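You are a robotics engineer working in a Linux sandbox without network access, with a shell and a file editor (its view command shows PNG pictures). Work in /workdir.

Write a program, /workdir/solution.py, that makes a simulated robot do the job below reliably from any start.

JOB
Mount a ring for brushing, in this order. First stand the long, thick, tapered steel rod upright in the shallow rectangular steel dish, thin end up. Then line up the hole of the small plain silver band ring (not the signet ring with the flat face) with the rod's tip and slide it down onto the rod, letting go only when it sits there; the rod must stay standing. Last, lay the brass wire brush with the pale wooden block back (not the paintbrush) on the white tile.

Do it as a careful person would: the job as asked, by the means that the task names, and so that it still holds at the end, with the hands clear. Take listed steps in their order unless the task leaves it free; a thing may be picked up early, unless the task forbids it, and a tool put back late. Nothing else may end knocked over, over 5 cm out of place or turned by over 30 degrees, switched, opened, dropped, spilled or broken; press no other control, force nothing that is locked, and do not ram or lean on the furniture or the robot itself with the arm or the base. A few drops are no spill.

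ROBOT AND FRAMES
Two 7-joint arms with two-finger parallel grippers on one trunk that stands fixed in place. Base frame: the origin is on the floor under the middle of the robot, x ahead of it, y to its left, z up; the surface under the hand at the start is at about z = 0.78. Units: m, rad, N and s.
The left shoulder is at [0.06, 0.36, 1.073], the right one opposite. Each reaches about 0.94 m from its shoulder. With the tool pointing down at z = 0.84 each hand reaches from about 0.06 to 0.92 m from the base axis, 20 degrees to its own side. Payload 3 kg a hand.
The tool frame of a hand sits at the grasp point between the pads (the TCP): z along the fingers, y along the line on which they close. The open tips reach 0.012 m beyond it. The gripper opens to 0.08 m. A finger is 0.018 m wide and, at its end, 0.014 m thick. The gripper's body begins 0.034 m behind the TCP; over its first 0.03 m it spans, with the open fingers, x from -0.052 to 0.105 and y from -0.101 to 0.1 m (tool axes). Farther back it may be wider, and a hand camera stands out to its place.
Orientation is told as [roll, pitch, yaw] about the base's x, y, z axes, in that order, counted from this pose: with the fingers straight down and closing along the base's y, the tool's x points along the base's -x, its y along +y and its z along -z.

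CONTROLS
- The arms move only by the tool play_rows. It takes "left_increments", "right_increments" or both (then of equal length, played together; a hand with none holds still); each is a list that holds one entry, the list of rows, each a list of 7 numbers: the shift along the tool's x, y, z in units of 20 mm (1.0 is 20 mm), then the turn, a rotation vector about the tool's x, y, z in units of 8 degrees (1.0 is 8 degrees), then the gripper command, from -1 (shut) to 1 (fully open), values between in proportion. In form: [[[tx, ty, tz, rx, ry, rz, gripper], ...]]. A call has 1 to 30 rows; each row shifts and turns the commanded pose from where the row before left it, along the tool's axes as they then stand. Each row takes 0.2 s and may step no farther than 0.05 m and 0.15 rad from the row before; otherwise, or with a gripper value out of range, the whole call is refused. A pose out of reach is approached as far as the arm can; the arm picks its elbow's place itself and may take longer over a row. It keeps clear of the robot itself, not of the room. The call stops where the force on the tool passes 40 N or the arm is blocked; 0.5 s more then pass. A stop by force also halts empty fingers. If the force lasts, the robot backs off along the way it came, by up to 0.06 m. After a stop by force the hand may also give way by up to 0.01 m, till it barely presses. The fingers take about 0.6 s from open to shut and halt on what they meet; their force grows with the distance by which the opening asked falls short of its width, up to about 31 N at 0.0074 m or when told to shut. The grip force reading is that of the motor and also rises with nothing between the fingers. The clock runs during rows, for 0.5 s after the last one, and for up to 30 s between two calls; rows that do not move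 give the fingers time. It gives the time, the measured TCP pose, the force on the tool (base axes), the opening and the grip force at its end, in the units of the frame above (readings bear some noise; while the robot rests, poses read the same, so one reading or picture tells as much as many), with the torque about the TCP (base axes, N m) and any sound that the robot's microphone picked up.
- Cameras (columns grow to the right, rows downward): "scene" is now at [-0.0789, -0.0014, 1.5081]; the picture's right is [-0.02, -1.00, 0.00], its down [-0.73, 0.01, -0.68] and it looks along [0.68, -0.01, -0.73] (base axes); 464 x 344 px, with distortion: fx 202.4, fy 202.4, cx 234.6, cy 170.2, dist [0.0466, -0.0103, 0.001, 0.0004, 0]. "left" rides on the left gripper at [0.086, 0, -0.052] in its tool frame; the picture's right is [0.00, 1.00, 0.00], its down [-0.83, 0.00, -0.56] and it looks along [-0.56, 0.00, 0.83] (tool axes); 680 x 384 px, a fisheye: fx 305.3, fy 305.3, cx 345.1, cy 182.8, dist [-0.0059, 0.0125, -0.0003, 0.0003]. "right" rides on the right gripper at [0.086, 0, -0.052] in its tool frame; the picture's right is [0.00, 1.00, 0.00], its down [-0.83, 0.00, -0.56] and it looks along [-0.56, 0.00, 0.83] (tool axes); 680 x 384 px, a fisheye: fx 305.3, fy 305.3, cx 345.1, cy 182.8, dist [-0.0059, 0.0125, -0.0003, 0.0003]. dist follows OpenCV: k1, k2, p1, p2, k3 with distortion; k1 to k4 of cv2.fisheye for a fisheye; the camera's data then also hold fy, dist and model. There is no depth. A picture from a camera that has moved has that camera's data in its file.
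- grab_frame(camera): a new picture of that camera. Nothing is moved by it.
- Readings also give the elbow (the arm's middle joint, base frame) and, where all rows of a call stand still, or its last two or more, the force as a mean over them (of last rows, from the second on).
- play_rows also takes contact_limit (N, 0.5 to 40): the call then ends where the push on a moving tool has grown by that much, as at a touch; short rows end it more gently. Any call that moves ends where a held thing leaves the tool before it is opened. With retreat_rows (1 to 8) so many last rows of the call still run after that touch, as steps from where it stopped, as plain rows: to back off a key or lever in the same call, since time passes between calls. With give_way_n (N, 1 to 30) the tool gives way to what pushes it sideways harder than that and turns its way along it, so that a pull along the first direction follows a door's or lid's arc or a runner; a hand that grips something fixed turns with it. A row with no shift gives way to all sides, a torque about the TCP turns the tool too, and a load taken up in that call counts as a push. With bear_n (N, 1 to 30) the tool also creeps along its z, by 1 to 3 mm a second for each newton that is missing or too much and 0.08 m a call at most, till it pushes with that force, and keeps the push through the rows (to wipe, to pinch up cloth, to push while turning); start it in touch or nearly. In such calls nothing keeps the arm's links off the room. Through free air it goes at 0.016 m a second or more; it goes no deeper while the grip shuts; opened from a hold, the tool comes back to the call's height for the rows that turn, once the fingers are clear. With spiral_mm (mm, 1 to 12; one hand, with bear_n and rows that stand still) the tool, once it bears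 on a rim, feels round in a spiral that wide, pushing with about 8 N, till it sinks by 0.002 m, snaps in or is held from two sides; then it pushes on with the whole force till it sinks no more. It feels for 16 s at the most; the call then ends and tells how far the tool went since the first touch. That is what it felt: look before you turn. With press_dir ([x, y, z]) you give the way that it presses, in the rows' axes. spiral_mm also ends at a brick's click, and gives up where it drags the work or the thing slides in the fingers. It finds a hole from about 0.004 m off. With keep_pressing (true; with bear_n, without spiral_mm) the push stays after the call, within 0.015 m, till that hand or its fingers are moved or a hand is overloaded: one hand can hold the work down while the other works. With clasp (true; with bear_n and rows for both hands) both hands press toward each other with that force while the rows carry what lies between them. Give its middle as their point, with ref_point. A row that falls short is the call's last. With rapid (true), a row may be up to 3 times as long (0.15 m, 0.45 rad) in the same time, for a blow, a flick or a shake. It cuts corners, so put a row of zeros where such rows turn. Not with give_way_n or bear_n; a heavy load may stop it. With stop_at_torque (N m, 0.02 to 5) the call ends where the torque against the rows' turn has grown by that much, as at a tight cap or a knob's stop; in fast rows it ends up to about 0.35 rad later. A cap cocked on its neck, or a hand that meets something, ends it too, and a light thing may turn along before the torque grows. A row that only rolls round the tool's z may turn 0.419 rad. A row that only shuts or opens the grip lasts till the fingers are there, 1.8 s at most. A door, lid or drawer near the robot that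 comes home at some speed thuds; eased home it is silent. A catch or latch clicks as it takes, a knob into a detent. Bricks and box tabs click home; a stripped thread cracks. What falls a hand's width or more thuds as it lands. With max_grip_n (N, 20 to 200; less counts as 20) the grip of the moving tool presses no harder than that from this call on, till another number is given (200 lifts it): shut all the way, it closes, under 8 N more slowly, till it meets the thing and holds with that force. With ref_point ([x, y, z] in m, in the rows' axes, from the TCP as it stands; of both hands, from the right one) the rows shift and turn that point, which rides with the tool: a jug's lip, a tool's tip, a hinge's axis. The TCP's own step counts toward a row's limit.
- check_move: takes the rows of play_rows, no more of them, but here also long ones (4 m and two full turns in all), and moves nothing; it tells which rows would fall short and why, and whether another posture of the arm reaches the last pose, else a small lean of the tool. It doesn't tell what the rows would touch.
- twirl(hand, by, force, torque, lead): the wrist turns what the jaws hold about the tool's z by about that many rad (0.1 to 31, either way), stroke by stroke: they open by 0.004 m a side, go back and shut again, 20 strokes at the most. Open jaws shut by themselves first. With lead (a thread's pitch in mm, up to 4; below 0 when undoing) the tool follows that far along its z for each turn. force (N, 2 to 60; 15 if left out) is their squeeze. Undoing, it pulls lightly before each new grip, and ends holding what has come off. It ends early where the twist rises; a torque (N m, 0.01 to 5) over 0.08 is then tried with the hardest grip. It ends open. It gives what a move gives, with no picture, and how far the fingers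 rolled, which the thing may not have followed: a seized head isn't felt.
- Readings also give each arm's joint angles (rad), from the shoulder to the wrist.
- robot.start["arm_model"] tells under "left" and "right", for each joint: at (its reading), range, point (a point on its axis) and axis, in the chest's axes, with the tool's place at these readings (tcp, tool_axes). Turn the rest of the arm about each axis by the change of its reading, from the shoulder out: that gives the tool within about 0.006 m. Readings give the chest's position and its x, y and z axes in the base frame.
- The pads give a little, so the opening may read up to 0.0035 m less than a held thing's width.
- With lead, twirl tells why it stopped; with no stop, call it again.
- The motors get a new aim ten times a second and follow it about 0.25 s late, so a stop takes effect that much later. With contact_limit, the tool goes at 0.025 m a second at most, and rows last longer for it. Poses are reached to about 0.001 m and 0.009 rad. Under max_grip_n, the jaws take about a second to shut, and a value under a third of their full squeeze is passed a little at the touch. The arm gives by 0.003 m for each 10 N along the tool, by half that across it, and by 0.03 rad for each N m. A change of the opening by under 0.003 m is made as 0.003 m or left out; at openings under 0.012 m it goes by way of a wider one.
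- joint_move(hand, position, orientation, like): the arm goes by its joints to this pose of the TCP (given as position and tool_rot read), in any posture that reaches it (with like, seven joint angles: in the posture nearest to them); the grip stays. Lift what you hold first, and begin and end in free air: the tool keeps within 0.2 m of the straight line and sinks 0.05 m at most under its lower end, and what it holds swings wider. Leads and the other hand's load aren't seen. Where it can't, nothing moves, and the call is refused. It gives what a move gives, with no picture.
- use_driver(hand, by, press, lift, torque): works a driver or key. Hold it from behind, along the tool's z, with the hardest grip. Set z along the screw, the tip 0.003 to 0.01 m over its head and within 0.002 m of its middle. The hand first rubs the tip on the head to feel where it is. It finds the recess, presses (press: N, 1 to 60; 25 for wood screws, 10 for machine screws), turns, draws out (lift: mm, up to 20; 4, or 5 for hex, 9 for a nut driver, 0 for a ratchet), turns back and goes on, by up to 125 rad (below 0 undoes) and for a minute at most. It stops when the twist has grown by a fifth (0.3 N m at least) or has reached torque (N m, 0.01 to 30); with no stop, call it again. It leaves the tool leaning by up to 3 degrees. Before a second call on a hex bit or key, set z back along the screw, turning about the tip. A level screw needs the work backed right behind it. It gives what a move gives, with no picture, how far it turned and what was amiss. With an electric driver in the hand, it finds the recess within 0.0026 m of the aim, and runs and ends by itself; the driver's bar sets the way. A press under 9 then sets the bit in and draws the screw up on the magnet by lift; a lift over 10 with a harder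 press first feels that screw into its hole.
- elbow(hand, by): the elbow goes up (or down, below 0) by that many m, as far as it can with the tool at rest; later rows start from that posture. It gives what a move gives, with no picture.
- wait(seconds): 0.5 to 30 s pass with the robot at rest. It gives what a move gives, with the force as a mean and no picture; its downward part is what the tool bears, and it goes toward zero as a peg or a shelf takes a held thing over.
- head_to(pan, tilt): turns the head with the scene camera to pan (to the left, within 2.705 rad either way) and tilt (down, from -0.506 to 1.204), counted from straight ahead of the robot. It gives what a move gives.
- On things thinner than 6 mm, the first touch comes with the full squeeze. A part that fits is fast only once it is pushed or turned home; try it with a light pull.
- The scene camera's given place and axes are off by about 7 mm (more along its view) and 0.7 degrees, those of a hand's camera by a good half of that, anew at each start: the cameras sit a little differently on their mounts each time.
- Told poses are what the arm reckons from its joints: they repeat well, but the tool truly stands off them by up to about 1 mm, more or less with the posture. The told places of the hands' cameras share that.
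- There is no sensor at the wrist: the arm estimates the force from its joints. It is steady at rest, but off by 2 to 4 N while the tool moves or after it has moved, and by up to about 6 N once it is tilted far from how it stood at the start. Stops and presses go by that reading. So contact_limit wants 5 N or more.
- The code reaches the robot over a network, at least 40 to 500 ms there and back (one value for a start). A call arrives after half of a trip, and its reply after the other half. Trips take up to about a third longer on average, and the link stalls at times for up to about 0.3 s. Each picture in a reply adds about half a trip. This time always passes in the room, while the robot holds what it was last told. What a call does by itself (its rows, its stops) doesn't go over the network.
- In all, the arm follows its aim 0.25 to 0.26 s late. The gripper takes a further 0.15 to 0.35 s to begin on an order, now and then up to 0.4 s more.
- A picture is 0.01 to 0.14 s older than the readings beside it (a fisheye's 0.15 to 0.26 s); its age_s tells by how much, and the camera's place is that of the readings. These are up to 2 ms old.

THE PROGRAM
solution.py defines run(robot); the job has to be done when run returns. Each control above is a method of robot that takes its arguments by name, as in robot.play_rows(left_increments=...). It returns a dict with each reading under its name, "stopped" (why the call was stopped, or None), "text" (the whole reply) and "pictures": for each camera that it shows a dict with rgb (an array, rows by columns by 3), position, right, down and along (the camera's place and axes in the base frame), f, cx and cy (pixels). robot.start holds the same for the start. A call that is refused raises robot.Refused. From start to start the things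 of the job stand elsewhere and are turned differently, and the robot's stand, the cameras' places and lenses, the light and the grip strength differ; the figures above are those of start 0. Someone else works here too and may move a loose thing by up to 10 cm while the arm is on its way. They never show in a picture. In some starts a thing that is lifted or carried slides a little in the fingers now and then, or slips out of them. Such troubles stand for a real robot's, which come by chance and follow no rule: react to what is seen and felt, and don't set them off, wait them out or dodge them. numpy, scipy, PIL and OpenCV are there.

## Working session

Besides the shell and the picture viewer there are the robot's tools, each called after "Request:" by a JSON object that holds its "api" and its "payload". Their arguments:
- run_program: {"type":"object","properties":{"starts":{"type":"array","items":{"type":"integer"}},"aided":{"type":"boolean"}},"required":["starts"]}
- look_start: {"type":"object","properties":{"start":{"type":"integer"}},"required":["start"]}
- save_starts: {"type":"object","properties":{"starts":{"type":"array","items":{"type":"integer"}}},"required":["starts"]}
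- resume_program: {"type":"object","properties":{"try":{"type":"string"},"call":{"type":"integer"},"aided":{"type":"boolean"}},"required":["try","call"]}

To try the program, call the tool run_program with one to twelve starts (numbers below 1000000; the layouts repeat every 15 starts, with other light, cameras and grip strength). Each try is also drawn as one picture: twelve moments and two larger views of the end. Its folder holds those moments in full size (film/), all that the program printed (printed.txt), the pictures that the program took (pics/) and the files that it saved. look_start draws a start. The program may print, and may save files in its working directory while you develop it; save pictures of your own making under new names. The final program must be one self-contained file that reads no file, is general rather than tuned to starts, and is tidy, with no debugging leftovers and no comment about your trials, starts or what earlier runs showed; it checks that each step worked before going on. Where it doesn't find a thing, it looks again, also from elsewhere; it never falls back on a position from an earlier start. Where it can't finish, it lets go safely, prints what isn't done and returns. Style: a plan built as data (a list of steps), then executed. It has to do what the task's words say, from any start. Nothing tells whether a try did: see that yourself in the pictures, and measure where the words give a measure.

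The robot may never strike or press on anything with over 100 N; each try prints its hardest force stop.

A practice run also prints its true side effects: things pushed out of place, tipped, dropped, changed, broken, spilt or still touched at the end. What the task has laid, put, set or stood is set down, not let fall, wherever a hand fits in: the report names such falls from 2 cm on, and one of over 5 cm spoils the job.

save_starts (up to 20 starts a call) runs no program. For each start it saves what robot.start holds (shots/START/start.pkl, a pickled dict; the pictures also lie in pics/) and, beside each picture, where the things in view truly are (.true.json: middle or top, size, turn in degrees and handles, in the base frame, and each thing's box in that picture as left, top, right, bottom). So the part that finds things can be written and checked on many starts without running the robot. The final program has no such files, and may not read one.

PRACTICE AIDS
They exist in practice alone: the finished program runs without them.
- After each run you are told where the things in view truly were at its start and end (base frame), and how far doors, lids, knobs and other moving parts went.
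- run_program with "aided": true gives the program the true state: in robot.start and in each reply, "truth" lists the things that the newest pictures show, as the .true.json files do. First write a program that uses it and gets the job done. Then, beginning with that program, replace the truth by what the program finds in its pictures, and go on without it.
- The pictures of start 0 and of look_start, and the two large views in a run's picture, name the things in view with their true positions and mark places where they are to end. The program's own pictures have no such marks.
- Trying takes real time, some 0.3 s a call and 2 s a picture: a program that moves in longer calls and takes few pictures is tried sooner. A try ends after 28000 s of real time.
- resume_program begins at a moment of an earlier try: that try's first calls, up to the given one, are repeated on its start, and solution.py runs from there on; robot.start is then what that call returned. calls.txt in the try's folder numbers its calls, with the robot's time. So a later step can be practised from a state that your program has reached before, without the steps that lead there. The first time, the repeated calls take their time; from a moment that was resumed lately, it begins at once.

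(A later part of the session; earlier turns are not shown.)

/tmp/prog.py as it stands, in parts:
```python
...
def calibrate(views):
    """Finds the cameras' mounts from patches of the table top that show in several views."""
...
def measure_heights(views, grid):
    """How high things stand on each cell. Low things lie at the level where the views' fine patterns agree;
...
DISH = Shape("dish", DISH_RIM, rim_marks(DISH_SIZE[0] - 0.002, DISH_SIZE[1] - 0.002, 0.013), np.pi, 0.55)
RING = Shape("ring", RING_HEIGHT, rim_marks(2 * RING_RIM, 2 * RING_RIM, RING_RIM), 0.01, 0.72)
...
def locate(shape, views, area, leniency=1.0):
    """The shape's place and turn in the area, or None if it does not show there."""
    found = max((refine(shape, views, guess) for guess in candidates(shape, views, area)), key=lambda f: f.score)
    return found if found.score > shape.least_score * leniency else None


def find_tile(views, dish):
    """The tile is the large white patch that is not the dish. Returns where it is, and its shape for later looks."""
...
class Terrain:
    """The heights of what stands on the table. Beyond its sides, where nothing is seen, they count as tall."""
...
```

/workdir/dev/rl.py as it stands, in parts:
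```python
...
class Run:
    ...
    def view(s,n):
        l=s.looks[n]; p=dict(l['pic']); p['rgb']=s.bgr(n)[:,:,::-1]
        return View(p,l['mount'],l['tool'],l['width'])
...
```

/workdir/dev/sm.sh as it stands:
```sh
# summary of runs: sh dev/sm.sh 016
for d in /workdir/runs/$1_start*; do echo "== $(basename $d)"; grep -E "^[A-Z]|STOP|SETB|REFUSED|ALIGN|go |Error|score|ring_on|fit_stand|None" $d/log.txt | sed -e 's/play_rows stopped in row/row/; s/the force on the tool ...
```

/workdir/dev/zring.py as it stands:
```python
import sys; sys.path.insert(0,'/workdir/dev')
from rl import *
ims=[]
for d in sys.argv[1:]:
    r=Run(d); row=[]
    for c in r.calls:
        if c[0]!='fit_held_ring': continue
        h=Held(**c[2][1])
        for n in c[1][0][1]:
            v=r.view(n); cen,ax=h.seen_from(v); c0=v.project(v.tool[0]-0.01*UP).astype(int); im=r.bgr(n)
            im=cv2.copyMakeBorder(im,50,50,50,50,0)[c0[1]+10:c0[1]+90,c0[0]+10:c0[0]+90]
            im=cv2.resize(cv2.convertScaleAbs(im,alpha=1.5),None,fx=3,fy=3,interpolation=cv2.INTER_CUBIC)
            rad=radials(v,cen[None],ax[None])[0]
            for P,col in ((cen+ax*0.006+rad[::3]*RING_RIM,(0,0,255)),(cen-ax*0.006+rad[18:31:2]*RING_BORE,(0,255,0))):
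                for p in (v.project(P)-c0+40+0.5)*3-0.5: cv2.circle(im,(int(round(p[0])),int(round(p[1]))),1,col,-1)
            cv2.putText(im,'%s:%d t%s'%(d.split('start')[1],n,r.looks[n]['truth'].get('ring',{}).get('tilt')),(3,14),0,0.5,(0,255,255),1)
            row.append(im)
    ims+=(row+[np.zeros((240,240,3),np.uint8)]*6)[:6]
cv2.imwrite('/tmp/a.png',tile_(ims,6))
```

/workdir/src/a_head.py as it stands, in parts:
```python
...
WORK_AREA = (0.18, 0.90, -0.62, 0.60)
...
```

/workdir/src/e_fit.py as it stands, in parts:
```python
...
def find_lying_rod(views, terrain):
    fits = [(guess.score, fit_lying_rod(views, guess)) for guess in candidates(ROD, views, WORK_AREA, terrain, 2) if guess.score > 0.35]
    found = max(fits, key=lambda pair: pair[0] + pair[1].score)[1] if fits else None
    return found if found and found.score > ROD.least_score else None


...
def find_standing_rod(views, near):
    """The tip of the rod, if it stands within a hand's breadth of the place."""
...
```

```bash
cd /workdir; for s in 40; do echo == $s;  grep -vE "fit_lying|locate (dish|tile)|find_tile|calibrate" runs/016_start$s/log.txt | sed -e 's/play_rows stopped in row/row/; s/the force on the tool changed by as much as was asked; the[a-z ]*/touch /' | grep -vE "look.*(stand_rod|mount_ring)" | cut -c1-150; done; grep -h ALIGN runs/016*/log.txt; grep -h "calibrate" runs/016*/log.txt; nproc; free -m; uptime
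```

```text
== 40
   find_lying_rod  -> Found([0.6808 0.0924 0.7898] yaw349.7 s0.54) 18.7s
   locate ring -> Found([0.4962 0.0869 0.792 ] yaw4.3 s1.17) 3.3s
   locate brush -> None 0.3s
   locate brush -> Found([ 0.3974 -0.3025  0.816 ] yaw91.5 s0.98) 2.8s
   go failed: the place is out of reach or too cramped
Could not stand the rod in the dish: the place is out of reach or too cramped
   find_lying_rod  -> Found([0.6802 0.0924 0.7898] yaw349.6 s0.54) 11.1s
   locate ring -> Found([0.4962 0.0866 0.792 ] yaw12.1 s1.21) 2.3s
   locate brush -> None 0.3s
   locate brush -> Found([ 0.3976 -0.3024  0.816 ] yaw91.3 s0.99) 2.5s
   go failed: the place is out of reach or too cramped
Could not stand the rod in the dish: the place is out of reach or too cramped
   find_lying_rod  -> Found([0.681  0.0924 0.7898] yaw349.6 s0.54) 17.0s
   locate ring -> Found([0.4962 0.0868 0.792 ] yaw70.4 s1.17) 3.2s
   locate brush -> None 0.1s
   locate brush -> Found([ 0.3975 -0.3023  0.816 ] yaw91.5 s0.97) 2.5s
   go Route(left m0.47 d0.2 az170 q[ 0.49  0.68 -0.13  1.46  0.13  1.21 -2.99]) clock 440.0
  look 54 call 273 take_rod [0.682  0.0924 0.9143] w 0.08 {'rod': ([0.685, 0.092, 0.789], 9, 169.0)}
  look 55 call 277 take_rod [0.6819 0.0925 0.8296] w 0.05 {'rod': ([0.685, 0.092, 0.789], 9, 169.0)}
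   go Route(left m-0.35 d5.93 az-20 q[ 0.5   0.4   0.22  1.96 -1.54  0.31 -1.41]) clock 495.5
     score 0.68 [0.0016 0.0011 0.0292 0.0056]
   fit_held_rod  -> Held([-4.1539  1.2758  7.2616] [ 0.9814  0.0104 -0.1915]) 0.4s
  STOP call 293 row 24 (left hand): touch [([0.5947, -0.2344, 0.8949], [0.5, -0.3, -5.0], 0.0194)]
     score 0.71 [0.0011 0.0013 0.0277 0.0083]
   fit_held_rod  -> Held([-4.2375  1.4067  6.7553] [ 0.9817  0.0131 -0.1901]) 0.5s
   fit_standing_rod  -> ([ 0.5985 -0.2378  1.0037], 0.857) 0.9s
   go Route(right m0.75 d0.6 az-20 q[ 0.78  0.47  0.12  2.   -1.03  0.74 -1.11]) clock 530.6
  look 61 call 314 take_ring [0.4955 0.0868 0.8467] w 0.0304 {'ring': ([0.536, 0.055, 0.786], 0, 46.0)}
   locate ring -> None 0.0s
Could not slide the ring onto the rod: the ring is not to be seen
   fit_standing_rod  -> ([ 0.5957 -0.2356  1.0039], 0.770) 3.6s
   find_standing_rod  -> [ 0.5957 -0.2356  1.0039] 4.3s
   ring_on_rod  -> 0.025 0.0s
   locate ring -> Found([0.5375 0.0539 0.792 ] yaw37.8 s1.14) 2.2s
   locate brush -> None 0.3s
   locate brush -> Found([ 0.3975 -0.3024  0.816 ] yaw91.3 s0.98) 3.1s
   go Route(left m0.01 d0.4 az-110 q[0.1  0.37 0.4  2.19 0.45 0.61 1.33]) clock 684.4
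  look 80 call 411 take_ring [0.5375 0.0536 0.8465] w 0.0298 {'ring': ([0.536, 0.055, 0.786], 0, 46.0)}
   locate ring -> Found([0.5377 0.0546 0.792 ] yaw18.6 s1.20) 0.0s
  look 81 call 414 take_ring [0.5377 0.0545 0.8162] w 0.0298 {'ring': ([0.536, 0.055, 0.786], 0, 46.0)}
   locate ring -> Found([0.5374 0.0547 0.792 ] yaw-34.3 s1.12) 0.0s
   go Route(left m-0.32 d5.59 az-40 q[ 0.6   0.52  0.23  1.54 -0.22  0.71 -2.93]) clock 737.5
  look 82 call 431 line_up_ring [ 0.6053 -0.1781  1.0489] w 0.0152 {'ring': ([0.606, -0.179, 1.035], 2, 126.0)}
  look 83 call 434 line_up_ring [ 0.5575 -0.2037  1.0489] w 0.0151 {'ring': ([0.558, -0.204, 1.033], 2, 126.0)}
  look 84 call 437 line_up_ring [ 0.5406 -0.2549  1.0486] w 0.0151 {'ring': ([0.541, -0.255, 1.033], 2, 126.0)}
   fit_standing_rod  -> ([ 0.5951 -0.2365  1.0051], 0.503) 0.6s
   fit_held_ring  -> Held([-13.1392   1.7584  19.3584] [ 0.4053  0.     -0.9142]) 1.3s
  ALIGN [ 4. -3.] tilt 3 resid [ 0.2841 -0.5365  0.0837]
  STOP call 447 row 14 (left hand): touch [([0.5993, -0.2374, 1.0262], [-3.8, -1.5, -1.6], 0.0151)]
   go Route(left m-0.14 d5.59 az-40 q[ 0.6   0.51  0.23  1.52 -0.22  0.71 -2.93]) clock 783.1
  look 85 call 453 line_up_ring [ 0.6088 -0.1806  1.0631] w 0.0151 {'ring': ([0.609, -0.181, 1.048], 2, 126.0)}
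  look 86 call 456 line_up_ring [ 0.561  -0.2059  1.0629] w 0.0151 {'ring': ([0.562, -0.206, 1.047], 2, 126.0)}
  look 87 call 459 line_up_ring [ 0.5439 -0.2571  1.0631] w 0.0151 {'ring': ([0.544, -0.258, 1.047], 2, 126.0)}
   fit_standing_rod  -> ([ 0.5951 -0.2363  1.0046], 0.408) 0.5s
   fit_held_ring  -> Held([-12.8712   1.7795  19.3368] [ 0.413   0.     -0.9108]) 1.1s
  ALIGN [ 3. -2.] tilt 3 resid [ 0.4249 -0.5176 -0.0624]
  STOP call 469 row 13 (left hand): touch [([0.5993, -0.2374, 1.0262], [-3.3, -0.4, -0.7], 0.0151)]
   go Route(left m-0.14 d5.59 az-40 q[ 0.59  0.51  0.23  1.53 -0.22  0.7  -2.93]) clock 814.8
  look 88 call 475 line_up_ring [ 0.6083 -0.1801  1.0625] w 0.0151 {'ring': ([0.609, -0.181, 1.046], 2, 125.0)}
  look 89 call 478 line_up_ring [ 0.5605 -0.2054  1.0623] w 0.0151 {'ring': ([0.561, -0.206, 1.046], 2, 125.0)}
  look 90 call 481 line_up_ring [ 0.5436 -0.2569  1.0624] w 0.0151 {'ring': ([0.544, -0.257, 1.046], 2, 125.0)}
   fit_standing_rod  -> ([ 0.595  -0.2363  1.0049], 0.452) 0.6s
   fit_held_ring  -> Held([-12.3364   1.7038  19.6881] [ 0.4174  0.     -0.9087]) 1.3s
  ALIGN [ 4. -4.] tilt 3 resid [ 0.5524  0.5043 -0.5612]
  STOP call 491 row 13 (left hand): touch [([0.5993, -0.2381, 1.0276], [-1.4, 0.5, -1.0], 0.0151)]
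   go Route(left m-0.14 d5.59 az-40 q[ 0.59  0.5   0.23  1.54 -0.22  0.69 -2.93]) clock 846.5
  look 91 call 497 line_up_ring [ 0.6081 -0.1792  1.0628] w 0.0151 {'ring': ([0.608, -0.18, 1.046], 3, 125.0)}
  look 92 call 500 line_up_ring [ 0.5596 -0.2048  1.0627] w 0.0151 {'ring': ([0.56, -0.205, 1.046], 3, 125.0)}
  look 93 call 503 line_up_ring [ 0.5434 -0.256   1.0628] w 0.0151 {'ring': ([0.544, -0.257, 1.046], 3, 125.0)}
   fit_standing_rod  -> ([ 0.5953 -0.2363  1.0049], 0.464) 0.6s
   fit_held_ring  -> Held([-12.3282   1.6447  19.9219] [ 0.422   0.     -0.9066]) 1.4s
  ALIGN [ 2. -2.] tilt 3 resid [0.1169 0.2784 0.1901]
  STOP call 513 row 13 (left hand): touch [([0.5976, -0.2363, 1.0273], [-2.1, -0.6, -1.0], 0.0151)]
Could not slide the ring onto the rod: the ring did not slide down to its seat
   go Route(left m-0.20 dNone az-110 q[ 0.56  0.39 -0.05  2.16  0.72  0.65  1.14]) clock 879.8
  STOP call 521 joint_move stopped (left hand): the held thing left the tool; the commanded pose is now the measured  [([0.5444, 0.0269, 1.0117], [-2.
  SETBACK call 521 left the thing slipped out of the fingers aim [0.5373 0.0545 1.0062] pose [0.5444 0.0269 1.0117] [ 0.592  0.157 -0.068  2.054  0.43
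   go failed: the thing slipped out of the fingers
   fit_standing_rod  -> ([ 0.5951 -0.2358  1.0042], 0.797) 3.3s
   find_standing_rod  -> [ 0.5951 -0.2358  1.0042] 3.9s
   ring_on_rod  -> 0.021 0.0s
   locate ring -> Found([ 0.6577 -0.052   0.792 ] yaw88.7 s1.12) 1.7s
   locate brush -> None 0.3s
   locate brush -> Found([ 0.3975 -0.3024  0.816 ] yaw91.3 s1.00) 2.7s
   go Route(right m0.48 d0.4 az100 q[ 0.49  0.59 -0.09  1.77  0.64  0.79  1.35]) clock 1023.5
  look 112 call 621 take_ring [ 0.6582 -0.0519  0.8464] w 0.0304 {'ring': ([0.657, -0.051, 0.786], 0, 71.0)}
   locate ring -> Found([ 0.6573 -0.0518  0.792 ] yaw-18.2 s1.06) 0.0s
  look 113 call 624 take_ring [ 0.6572 -0.0513  0.8162] w 0.0304 {'ring': ([0.657, -0.051, 0.786], 0, 71.0)}
   locate ring -> Found([ 0.6573 -0.0509  0.792 ] yaw20.8 s1.02) 0.0s
   go Route(right m-0.06 d1.57 az90 q[ 0.2  -0.14 -0.12  2.32  0.46  0.98  1.39]) clock 1076.2
  look 114 call 635 line_up_ring [ 0.545  -0.2653  1.0495] w 0.0157 {'ring': ([0.545, -0.266, 1.039], 0, 61.0)}
  look 115 call 638 line_up_ring [ 0.5956 -0.2849  1.0496] w 0.0157 {'ring': ([0.596, -0.285, 1.039], 0, 61.0)}
  look 116 call 641 line_up_ring [ 0.6456 -0.2651  1.0496] w 0.0157 {'ring': ([0.645, -0.265, 1.039], 0, 61.0)}
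   fit_standing_rod  -> ([ 0.5956 -0.2365  1.0039], 0.681) 0.6s
   fit_held_ring  -> Held([-5.4369 -0.1983  9.3585] [ 0.4094  0.     -0.9123]) 1.3s
  ALIGN [ 0. -1.] tilt 1 resid [-0.26    0.0104  0.073 ]
  STOP call 646 row 30 (right hand): touch [([0.5965, -0.2356, 0.9891], [0.2, -0.6, -0.9], 0.0157)]
   fit_standing_rod  -> ([ 0.5954 -0.237   1.0049], 0.677) 0.4s
   ring_on_rod  -> 0.432 0.0s
   go Route(right m-0.51 d[3.14 0.5 ] az-89 q[ 0.41 -0.14 -0.08  2.77 -0.7   0.81 -0.69]) clock 1115.2
  look 119 call 662 take_brush [ 0.3972 -0.3021  0.8592] w 0.0497 {'brush': ([0.397, -0.303, 0.798], 0, -89.0)}
   locate brush -> Found([ 0.3963 -0.303   0.816 ] yaw90.7 s0.98) 0.1s
   go Route(right m-0.21 dNone az-176 q[ 1.02  0.43 -0.01  1.94  0.44  1.13  0.67]) clock 1141.0
  STOP call 669 joint_move stopped (right hand): the held thing left the tool; the commanded pose is now the measured [([0.3884, -0.1759, 0.901], [2.1
  SETBACK call 669 right the thing slipped out of the fingers aim [ 0.3483 -0.0786  0.8989] pose [ 0.3884 -0.1759  0.901 ] [ 0.497 -0.012  0.11   2.54
   go failed: the thing slipped out of the fingers
Could not lay the brush on the tile: the thing slipped out of the fingers
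   fit_standing_rod  -> ([ 0.5959 -0.2358  1.0033], 0.772) 3.1s
   find_standing_rod  -> [ 0.5959 -0.2358  1.0033] 3.7s
   ring_on_rod  -> 0.168 0.0s
   locate ring -> None 1.8s
   locate brush -> None 0.2s
   locate brush -> None 2.6s
Could not slide the ring onto the rod: the ring is not to be seen
   fit_standing_rod  -> ([ 0.5955 -0.2356  1.004 ], 0.750) 3.3s
   find_standing_rod  -> [ 0.5955 -0.2356  1.004 ] 3.8s
   ring_on_rod  -> 0.179 0.0s
   locate ring -> None 1.7s
   locate brush -> None 0.3s
   locate brush -> None 2.5s
Could not slide the ring onto the rod: the ring is not to be seen
Not done: slide the ring onto the rod; lay the brush on the tile
END clock 1453.0
  ALIGN [0. 0.] tilt 1 resid [-0.0661  0.0786 -0.0577]
  ALIGN [0. 0.] tilt 0 resid [-0.1148  0.3544  0.0175]
  ALIGN [-1.  0.] tilt 0 resid [ 0.3855 -0.0384  0.2496]
  ALIGN [ 0. -1.] tilt 1 resid [0.2133 0.1668 0.6925]
  ALIGN [-1.  0.] tilt 1 resid [ 0.0459  0.0121 -0.2633]
  ALIGN [ 4. -3.] tilt 3 resid [ 0.2841 -0.5365  0.0837]
  ALIGN [ 3. -2.] tilt 3 resid [ 0.4249 -0.5176 -0.0624]
  ALIGN [ 4. -4.] tilt 3 resid [ 0.5524  0.5043 -0.5612]
  ALIGN [ 2. -2.] tilt 3 resid [0.1169 0.2784 0.1901]
  ALIGN [ 0. -1.] tilt 1 resid [-0.26    0.0104  0.073 ]
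   calibrate  -> True 10.0s
   calibrate  -> True 53.9s
   calibrate  -> True 10.5s
   calibrate  -> True 29.6s
   calibrate  -> True 65.7s
   calibrate  -> True 14.1s
   calibrate  -> True 51.4s
   calibrate  -> True 31.2s
2
               total        used        free      shared  buff/cache   available
Mem:            3984         332        3629          13         243        3651
Swap:              0           0           0
 19:44:42 up  2:46,  0 users,  load average: 0.10, 0.45, 1.01
```

```bash
cd /workdir; cat > /tmp/t.py <<'E'
import sys,resource; sys.path.insert(0,'/workdir/dev')
from rl import *
m=lambda t: print(t,resource.getrusage(0).ru_maxrss//1024,'MB',round(time.process_time(),1))
m('import'); r=Run('016_start41'); views=[r.view(n) for n in range(18)]; m('views')
calibrate(views); m('cal'); T=Terrain(measure_heights(views,Terrain.grid)); m('heights')
locate(DISH,views,WORK_AREA); m('dish'); find_lying_rod(views,T); m('rod'); locate(RING,views,WORK_AREA); m('ring'); find_tile(views,None); m('tile')
find_standing_rod(views,np.array([.6,-.2,1])); m('stand')
E
python3 /tmp/t.py; python3 dev/rl.py /tmp/b.png 2 0.9 016_start41:18,19 016_start40:124,125; python3 dev/zring.py 016_start40 016_start36; python3 -c "
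import cv2,numpy as np
a=cv2.imread('/tmp/a.png');b=cv2.imread('/tmp/b.png'); W=max(a.shape[1],b.shape[1])
cv2.imwrite('/tmp/a.png',np.vstack([cv2.copyMakeBorder(i,0,0,0,W-i.shape[1],0) for i in (b,a)]))"
```

```text
import 90 MB 1.0
views 232 MB 1.5
cal 311 MB 9.3
heights 694 MB 16.2
dish 694 MB 19.5
rod 694 MB 28.4
ring 694 MB 30.4
tile 694 MB 31.2
stand 694 MB 35.1
```

View /tmp/a.png

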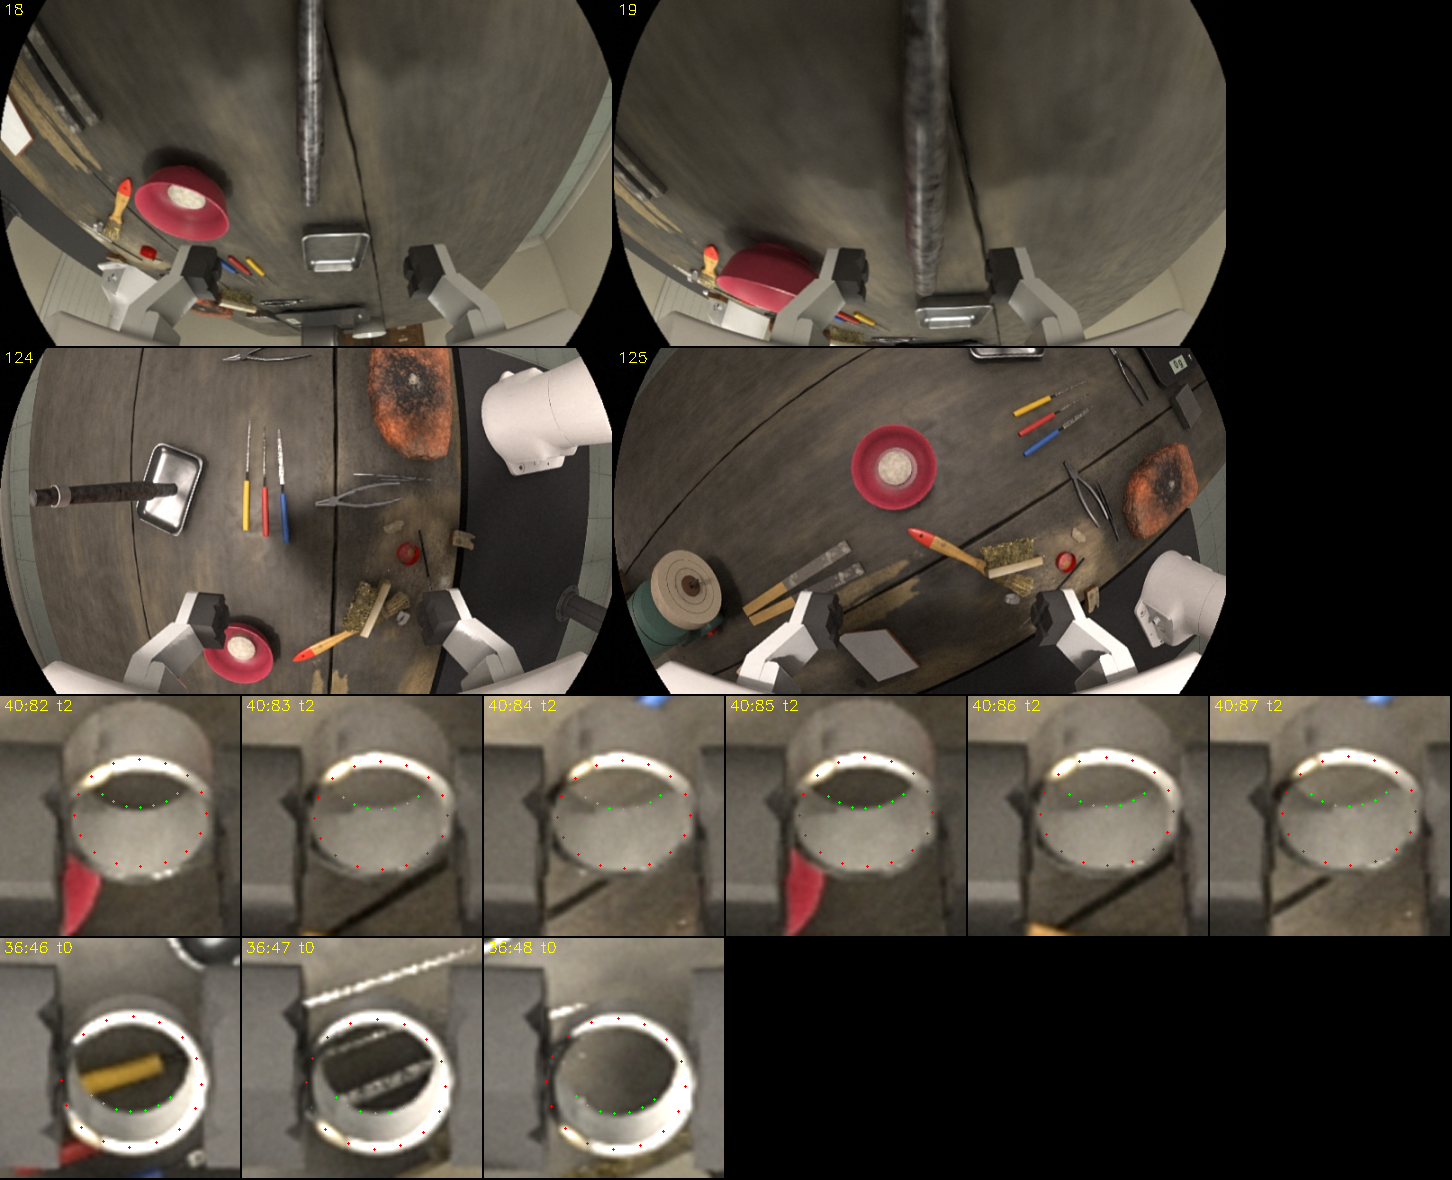

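```bash
cd /workdir; ls; wc -l src/*.py dev/*; cat src/a_head.py src/b_view.py src/c_height.py
```

```text
dev
pics
runs
shots
solution.py
src
start0
tr.py
   86 src/a_head.py
  135 src/b_view.py
   69 src/c_height.py
  162 src/d_find.py
  191 src/e_fit.py
  143 src/f_arm.py
   98 src/g_hand.py
  401 src/h_job.py
   44 dev/base.py
    1 dev/build.sh
   20 dev/cam.py
   47 dev/head.py
   32 dev/kin.py
    1 dev/lg.sh
   24 dev/lib.py
   10 dev/mont.py
   28 dev/rl.py
    2 dev/sm.sh
   14 dev/t_find.py
   18 dev/t_ring.py
   90 dev/tail.py
   19 dev/zring.py
 1635 total
"""Mount a ring for brushing: stand the rod in the dish, slide the band ring onto it, lay the brush on the tile."""
from contextlib import suppress
from dataclasses import dataclass

import cv2
import numpy as np
from scipy import fft, ndimage
from scipy.optimize import least_squares
from scipy.spatial.transform import Rotation

TABLE = 0.78
WORK_AREA = (0.18, 0.90, -0.62, 0.60)
TALLEST = 0.17
SIDES = {"right": -1, "left": 1}
UP = np.array([0.0, 0.0, 1.0])
TOOL_DOWN = np.diag([-1.0, 1.0, -1.0])
CAMERA_IN_TOOL = np.array([0.086, 0.0, -0.052])

ROD_LENGTH, ROD_BALANCE, ROD_TAPER, ROD_GRIP_WIDTH = 0.220, 0.105, 0.0375, 0.0197
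ROD_PROFILE = ([0.0, 0.0599, 0.0601, ROD_LENGTH], [0.009, 0.009, 0.0115, 0.0055])
DISH_SIZE, DISH_RIM, DISH_FLOOR = (0.110, 0.080), 0.018, 0.004
RING_BORE, RING_RIM, RING_OUTSIDE, RING_HEIGHT, RING_SEAT = 0.0067, 0.00745, 0.008, 0.012, 0.025
BRUSH_SIZE = (0.080, 0.025, 0.036)
TILE_HEIGHT = 0.006


class Setback(Exception):
    """A step did not work out; it may be tried again."""


# ---------------------------------------------------------------- geometry

def unit(v):
    return v / np.linalg.norm(v, axis=-1, keepdims=True)


def heading(angle):
    return np.stack([np.cos(angle), np.sin(angle), np.zeros_like(angle)], -1)


def bearing(v):
    return np.arctan2(v[1], v[0])


def turn(vector):
    return Rotation.from_rotvec(vector).as_matrix()


def frame(z, x):
    """Axes with the given z, and with x as near to the given one as can be."""
    z = unit(z)
    x = unit(x - z * (x @ z))
    return np.column_stack([x, np.cross(z, x), z])


def leaning(azimuth, tilt):
    """Tool axes for fingers that lean from straight down toward the azimuth, which is the camera's side."""
    return frame(np.sin(tilt) * heading(azimuth) - np.cos(tilt) * UP, np.cos(tilt) * heading(azimuth) + np.sin(tilt) * UP)


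def search(score, start, spread, rounds=12, count=240):
    """The best of a population of guesses that is bred from its best members; score() rates many guesses at once."""
    random = np.random.default_rng(0)
    pool = start + np.array(spread) * random.uniform(-1, 1, (3 * count, len(start)))
    for _ in range(rounds):
        values = score(pool)
        best = pool[np.argsort(-values)[:count // 10]]
        a, b, c = best[random.integers(len(best), size=(3, count))]
        pool = np.vstack([best, a + (b - c) * random.uniform(0, 0.9, a.shape)])
    return best[0], values.max()


def box_points(x, y, z, spacing):
    """Points over the surface of a box given by its three ranges."""
    ticks = [np.linspace(a, b, max(2, int(np.ceil(abs(b - a) / spacing)) + 1)) for a, b in (x, y, z)]
    grid = np.stack(np.meshgrid(*ticks, indexing="ij"), -1)
    shell = np.ones(grid.shape[:3], bool)
    shell[1:-1, 1:-1, 1:-1] = False
    return grid[shell]


def finger_boxes(opening):
    """The fingers and their carriers as boxes in the tool frame."""
    half = opening / 2
    return [((-0.009, 0.009), (side * (half + a), side * (half + b)), z) for side in (-1, 1)
            for a, b, z in ((0.0, 0.014, (-0.006, 0.012)), (0.003, 0.021, (-0.02, -0.006)), (0.0, 0.027, (-0.034, -0.02)))]


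# ---------------------------------------------------------------- pictures

class Grid:
    """Square cells over a part of the table; the first index runs along x."""

    def __init__(self, area, cell):
        self.cell = cell
        self.x = np.arange(area[0], area[1], cell)
        self.y = np.arange(area[2], area[3], cell)
        self.shape = (len(self.x), len(self.y))

    def point(self, index, z):
        return np.stack(np.broadcast_arrays(self.x[0] + index[0] * self.cell, self.y[0] + index[1] * self.cell, z), -1)

    def index(self, points):
        return (points[..., 0] - self.x[0]) / self.cell, (points[..., 1] - self.y[0]) / self.cell


def around(point, reach):
    return point[0] - reach, point[0] + reach, point[1] - reach, point[1] + reach


class View:
    """A picture from a hand camera. The mount holds that camera's shift and turn from its told place."""

    def __init__(self, picture, mount, tool, opening):
        self.picture, self.mount, self.tool = picture, mount, tool
        self.colour = np.log(np.asarray(picture["rgb"], np.float32) + 12)
        self.smooth = blur(self.colour.mean(2), 0.6)
        self.place()
        rows, columns = np.indices(self.smooth.shape)
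        clear = (np.hypot(columns - picture["cx"], rows - picture["cy"]) < picture["f"] * 1.05).astype(np.uint8)
        for box in finger_boxes(opening) + [((-0.024, 0.024), (y - 0.02, y + 0.02), (-0.05, -0.034)) for y in np.arange(-0.08, 0.09, 0.02)]:
            hull = cv2.convexHull(self.project(tool[0] + box_points(*box, 0.01) @ tool[1].T).astype(np.int32))
            cv2.fillConvexPoly(clear, hull, 0)
        self.clear = cv2.erode(clear, np.ones((3, 3), np.uint8)).astype(np.float32)
        self.well_clear = cv2.erode(clear, np.ones((25, 25), np.uint8), borderValue=1).astype(np.float32)
        self.table_tints = np.median(tints(self.colour[40:240:4, 140:540:4]), axis=(0, 1))

    def place(self):
        told = np.array([self.picture[k] for k in ("right", "down", "along")], float).T
        self.position = self.picture["position"] + told @ self.mount[:3]
        self.axes = Rotation.from_matrix(told).as_matrix() @ turn(self.mount[3:])

    def project(self, points):
        local = (points - self.position) @ self.axes
        off_axis = np.hypot(local[..., 0], local[..., 1]) + 1e-12
        angle = np.arctan2(off_axis, local[..., 2])
        scale = angle * np.polyval([*self.picture["dist"][3::-1], 1], np.minimum(angle, 1.4) ** 2) / off_axis
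        return local[..., :2] * scale[..., None] * (self.picture["f"], self.picture["fy"]) + (self.picture["cx"], self.picture["cy"])

    def rays(self, pixels):
        flat = (pixels - (self.picture["cx"], self.picture["cy"])) / (self.picture["f"], self.picture["fy"])
        radius = angle = np.linalg.norm(flat, axis=-1, keepdims=True) + 1e-12
        for _ in range(5):
            angle = radius / np.polyval([*self.picture["dist"][3::-1], 1], angle ** 2)
        return np.concatenate([flat / radius * np.sin(angle), np.cos(angle)], -1) @ self.axes.T

    def on_level(self, pixels, z):
        rays = self.rays(pixels)
        return self.position + rays * (z - self.position[2]) / rays[..., 2:]

    def sample(self, points, *layers):
        """The layers' values where a two-dimensional array of points shows."""
        pixels = self.project(points).astype(np.float32)
        return [cv2.remap(layer, pixels, None, cv2.INTER_LINEAR) for layer in layers]

    def top_view(self, grid, z, slant=1.0):
        """The picture drawn onto the level z, and a weight that falls off with the slant of the sight."""
        points = grid.point(np.indices(np.array(grid.shape) // 8 + 2) * 8, z)
        steepness = np.linalg.norm(points[..., :2] - self.position[:2], axis=-1) / (self.position[2] - z)
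        pixels, weight = (cv2.warpAffine(np.float32(layer), np.eye(2, 3) * 8, grid.shape[::-1])
                          for layer in (self.project(points), np.exp(-(steepness / slant) ** 2)))
        seen = cv2.erode(cv2.remap(self.well_clear, pixels, None, cv2.INTER_NEAREST), np.ones((5, 5), np.uint8))
        return cv2.remap(self.colour, pixels, None, cv2.INTER_LINEAR), seen * weight


def blur(image, sigma):
    return cv2.GaussianBlur(image, (0, 0), sigma)


def calibrate(views):
    """Finds the cameras' mounts from patches of the table top that show in several views."""
    grid, half = Grid(WORK_AREA, 0.0015), 14
    mounts = list({id(v.mount): v.mount for v in views}.values())

    def set_mounts(values):
        for mount, value in zip(mounts, values.reshape(-1, 6)):
            mount[:] = value
        for view in views:
            view.place()

    for reach, stride, tolerance in ((12, 36, 0.0015), (3, 18, 0.0003)):
        maps = []
        for view in views:
            colour, weight = view.top_view(grid, TABLE)
            grey = colour.mean(2)
            maps.append((np.tanh((blur(grey, 0.8) - blur(grey, 4)) / 0.05), ndimage.minimum_filter(weight, 2 * (half + reach), mode="constant")))
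        matches = []
        for i in range(half + reach, grid.shape[0] - half - reach, stride):
            for j in range(half + reach, grid.shape[1] - half - reach, stride):
                seen = sorted((k for k, m in enumerate(maps) if m[1][i, j] > 0.2), key=lambda k: -maps[k][1][i, j])[:6]
                for a, b in [(a, b) for a in seen[:2] for b in seen if seen.index(b) > seen.index(a)]:
                    patch = maps[a][0][i - half:i + half + 1, j - half:j + half + 1]
                    r = half + reach
                    fit = cv2.matchTemplate(maps[b][0][i - r:i + r + 1, j - r:j + r + 1], patch, cv2.TM_CCOEFF_NORMED)
                    u, v = np.unravel_index(fit.argmax(), fit.shape)
                    if fit[u, v] < 0.55 or not (0 < u < 2 * reach and 0 < v < 2 * reach):
                        continue
                    c = fit[u - 1:u + 2, v - 1:v + 2].astype(float)
                    cross = (c[0, 2] + c[2, 0] - c[0, 0] - c[2, 2]) / 4
                    sharpness = np.array([[2 * c[1, 1] - c[0, 1] - c[2, 1], cross], [cross, 2 * c[1, 1] - c[1, 0] - c[1, 2]]])
                    if np.linalg.eigvalsh(sharpness)[0] < 0.01:
                        continue
                    shift = np.linalg.solve(sharpness, [(c[2, 1] - c[0, 1]) / 2, (c[1, 2] - c[1, 0]) / 2]) + (u - reach, v - reach)
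                    matches.append(((a, b), (views[a].project(grid.point((i, j), TABLE)), views[b].project(grid.point(shift + (i, j), TABLE))),
                                    np.linalg.cholesky(sharpness / 0.2)))
        if len(matches) < 30:
            return False
        which, pixels, weights = (np.array(column) for column in zip(*matches))

        def misfit(values):
            set_mounts(values)
            spots = np.zeros(which.shape + (3,))
            for k, view in enumerate(views):
                spots[which == k] = view.on_level(pixels[which == k], TABLE)
            gaps = np.einsum("ni,nij->nj", (spots[:, 0] - spots[:, 1])[:, :2], weights)
            size = np.linalg.norm(gaps, axis=1, keepdims=True) / tolerance + 1e-9
            prior = values.reshape(-1, 6) / ([0.005] * 3 + [0.01] * 3)
            return np.append(gaps / tolerance / np.sqrt(1 + size ** 2), prior)

        set_mounts(least_squares(misfit, np.concatenate(mounts), x_scale=0.003).x)
    return True


# ---------------------------------------------------------------- heights

def tints(colour):
    """Brightness, red against green and green against blue."""
    return cv2.transform(colour, np.array([[1 / 3, 1 / 3, 1 / 3], [1, -1, 0], [0, 1, -1]]))


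def raised(layer, view, grid, height):
    """A layer drawn on the table, redrawn on a surface that much above the table."""
    gain = (view.position[2] - TABLE) / (view.position[2] - TABLE - height)
    i, j = grid.index(view.position)
    if np.ndim(height) == 0:
        move = np.array([[gain, 0, j * (1 - gain)], [0, gain, i * (1 - gain)]])
        return cv2.warpAffine(layer, move, grid.shape[::-1], flags=cv2.INTER_LINEAR | cv2.WARP_INVERSE_MAP)
    rows, columns = np.indices(grid.shape)
    return cv2.remap(layer, np.float32(j + gain * (columns - j)), np.float32(i + gain * (rows - i)), cv2.INTER_LINEAR)


def smoothest_choice(cost, step=0.06, jump=0.9):
    """The best level for each cell, where neighbours prefer to agree (semi-global matching)."""
    total = np.zeros_like(cost)
    for axis in (1, 2):
        for way in (1, -1):
            running = 0
            for line, out in zip(np.moveaxis(cost, axis, 0)[::way], np.moveaxis(total, axis, 0)[::way]):
                running = line + running
                out += running
                running = running - running.min(0)
                running = np.minimum(np.minimum(running, jump), ndimage.minimum_filter1d(running, 3, axis=0) + step)
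    return total.argmin(0)


def measure_heights(views, grid):
    """How high things stand on each cell. Low things lie at the level where the views' fine patterns agree;
    tall things stand where no view sees through to that surface."""
    patterns = []
    for view in views:
        colour, weight = view.top_view(grid, TABLE)
        detail = tints(blur(colour, 0.6) - blur(colour, 2.0)) * np.float32([1, 1.5, 1])
        detail /= np.sqrt(blur((detail ** 2).sum(2), 1.2) + 0.015 ** 2)[..., None]
        patterns.append(np.dstack([detail * weight[..., None], weight]))
    levels = np.concatenate([np.arange(-0.06, -0.002, 0.005), np.arange(0, 0.05, 0.002)])
    cost = []
    for level in levels:
        moved = [raised(pattern, view, grid, level) for view, pattern in zip(views, patterns)]
        pairs = sum(moved) ** 2 - sum(m * m for m in moved)
        cost.append(0.04 * (level != 0) - blur(pairs[..., :3].sum(2) / (pairs[..., 3] + 0.3), 1.2))
    surface = levels[smoothest_choice(np.array(cost))]

    moved = [raised(pattern, view, grid, surface) for view, pattern in zip(views, patterns)]
    total, sights = sum(moved), []
    for own in moved:
        a, b = own[..., :3], (total - own)[..., :3]
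        likeness = blur((a * b).sum(2), 3) / np.sqrt(blur((a * a).sum(2), 3) * blur((b * b).sum(2), 3) + 1e-9)
        seen = (own[..., 3] > 0.1) & (total[..., 3] - own[..., 3] > 0.5)
        sights.append(np.float32(np.dstack([seen & (likeness > 0.33), seen])))
    levels = np.arange(0.055, 0.17, 0.005)
    solid = []
    for level in levels:
        through, seen = np.moveaxis(sum(raised(sight, view, grid, level) for view, sight in zip(views, sights)), 2, 0)
        solid.append(ndimage.binary_opening((through < 0.22 * seen) & (seen > 1.9), np.ones((3, 3))))
    heights = np.float32(ndimage.minimum_filter(np.maximum(surface, 0), 5))
    lumps, _ = ndimage.label(solid)
    for label in np.flatnonzero(np.bincount(lumps.ravel())[1:] * grid.cell ** 2 * 0.005 > 2e-5) + 1:
        level, rows, columns = np.nonzero(lumps == label)
        cv2.fillConvexPoly(heights, cv2.convexHull(np.int32(np.column_stack([columns, rows]))), levels[level.max()])
    return heights
```

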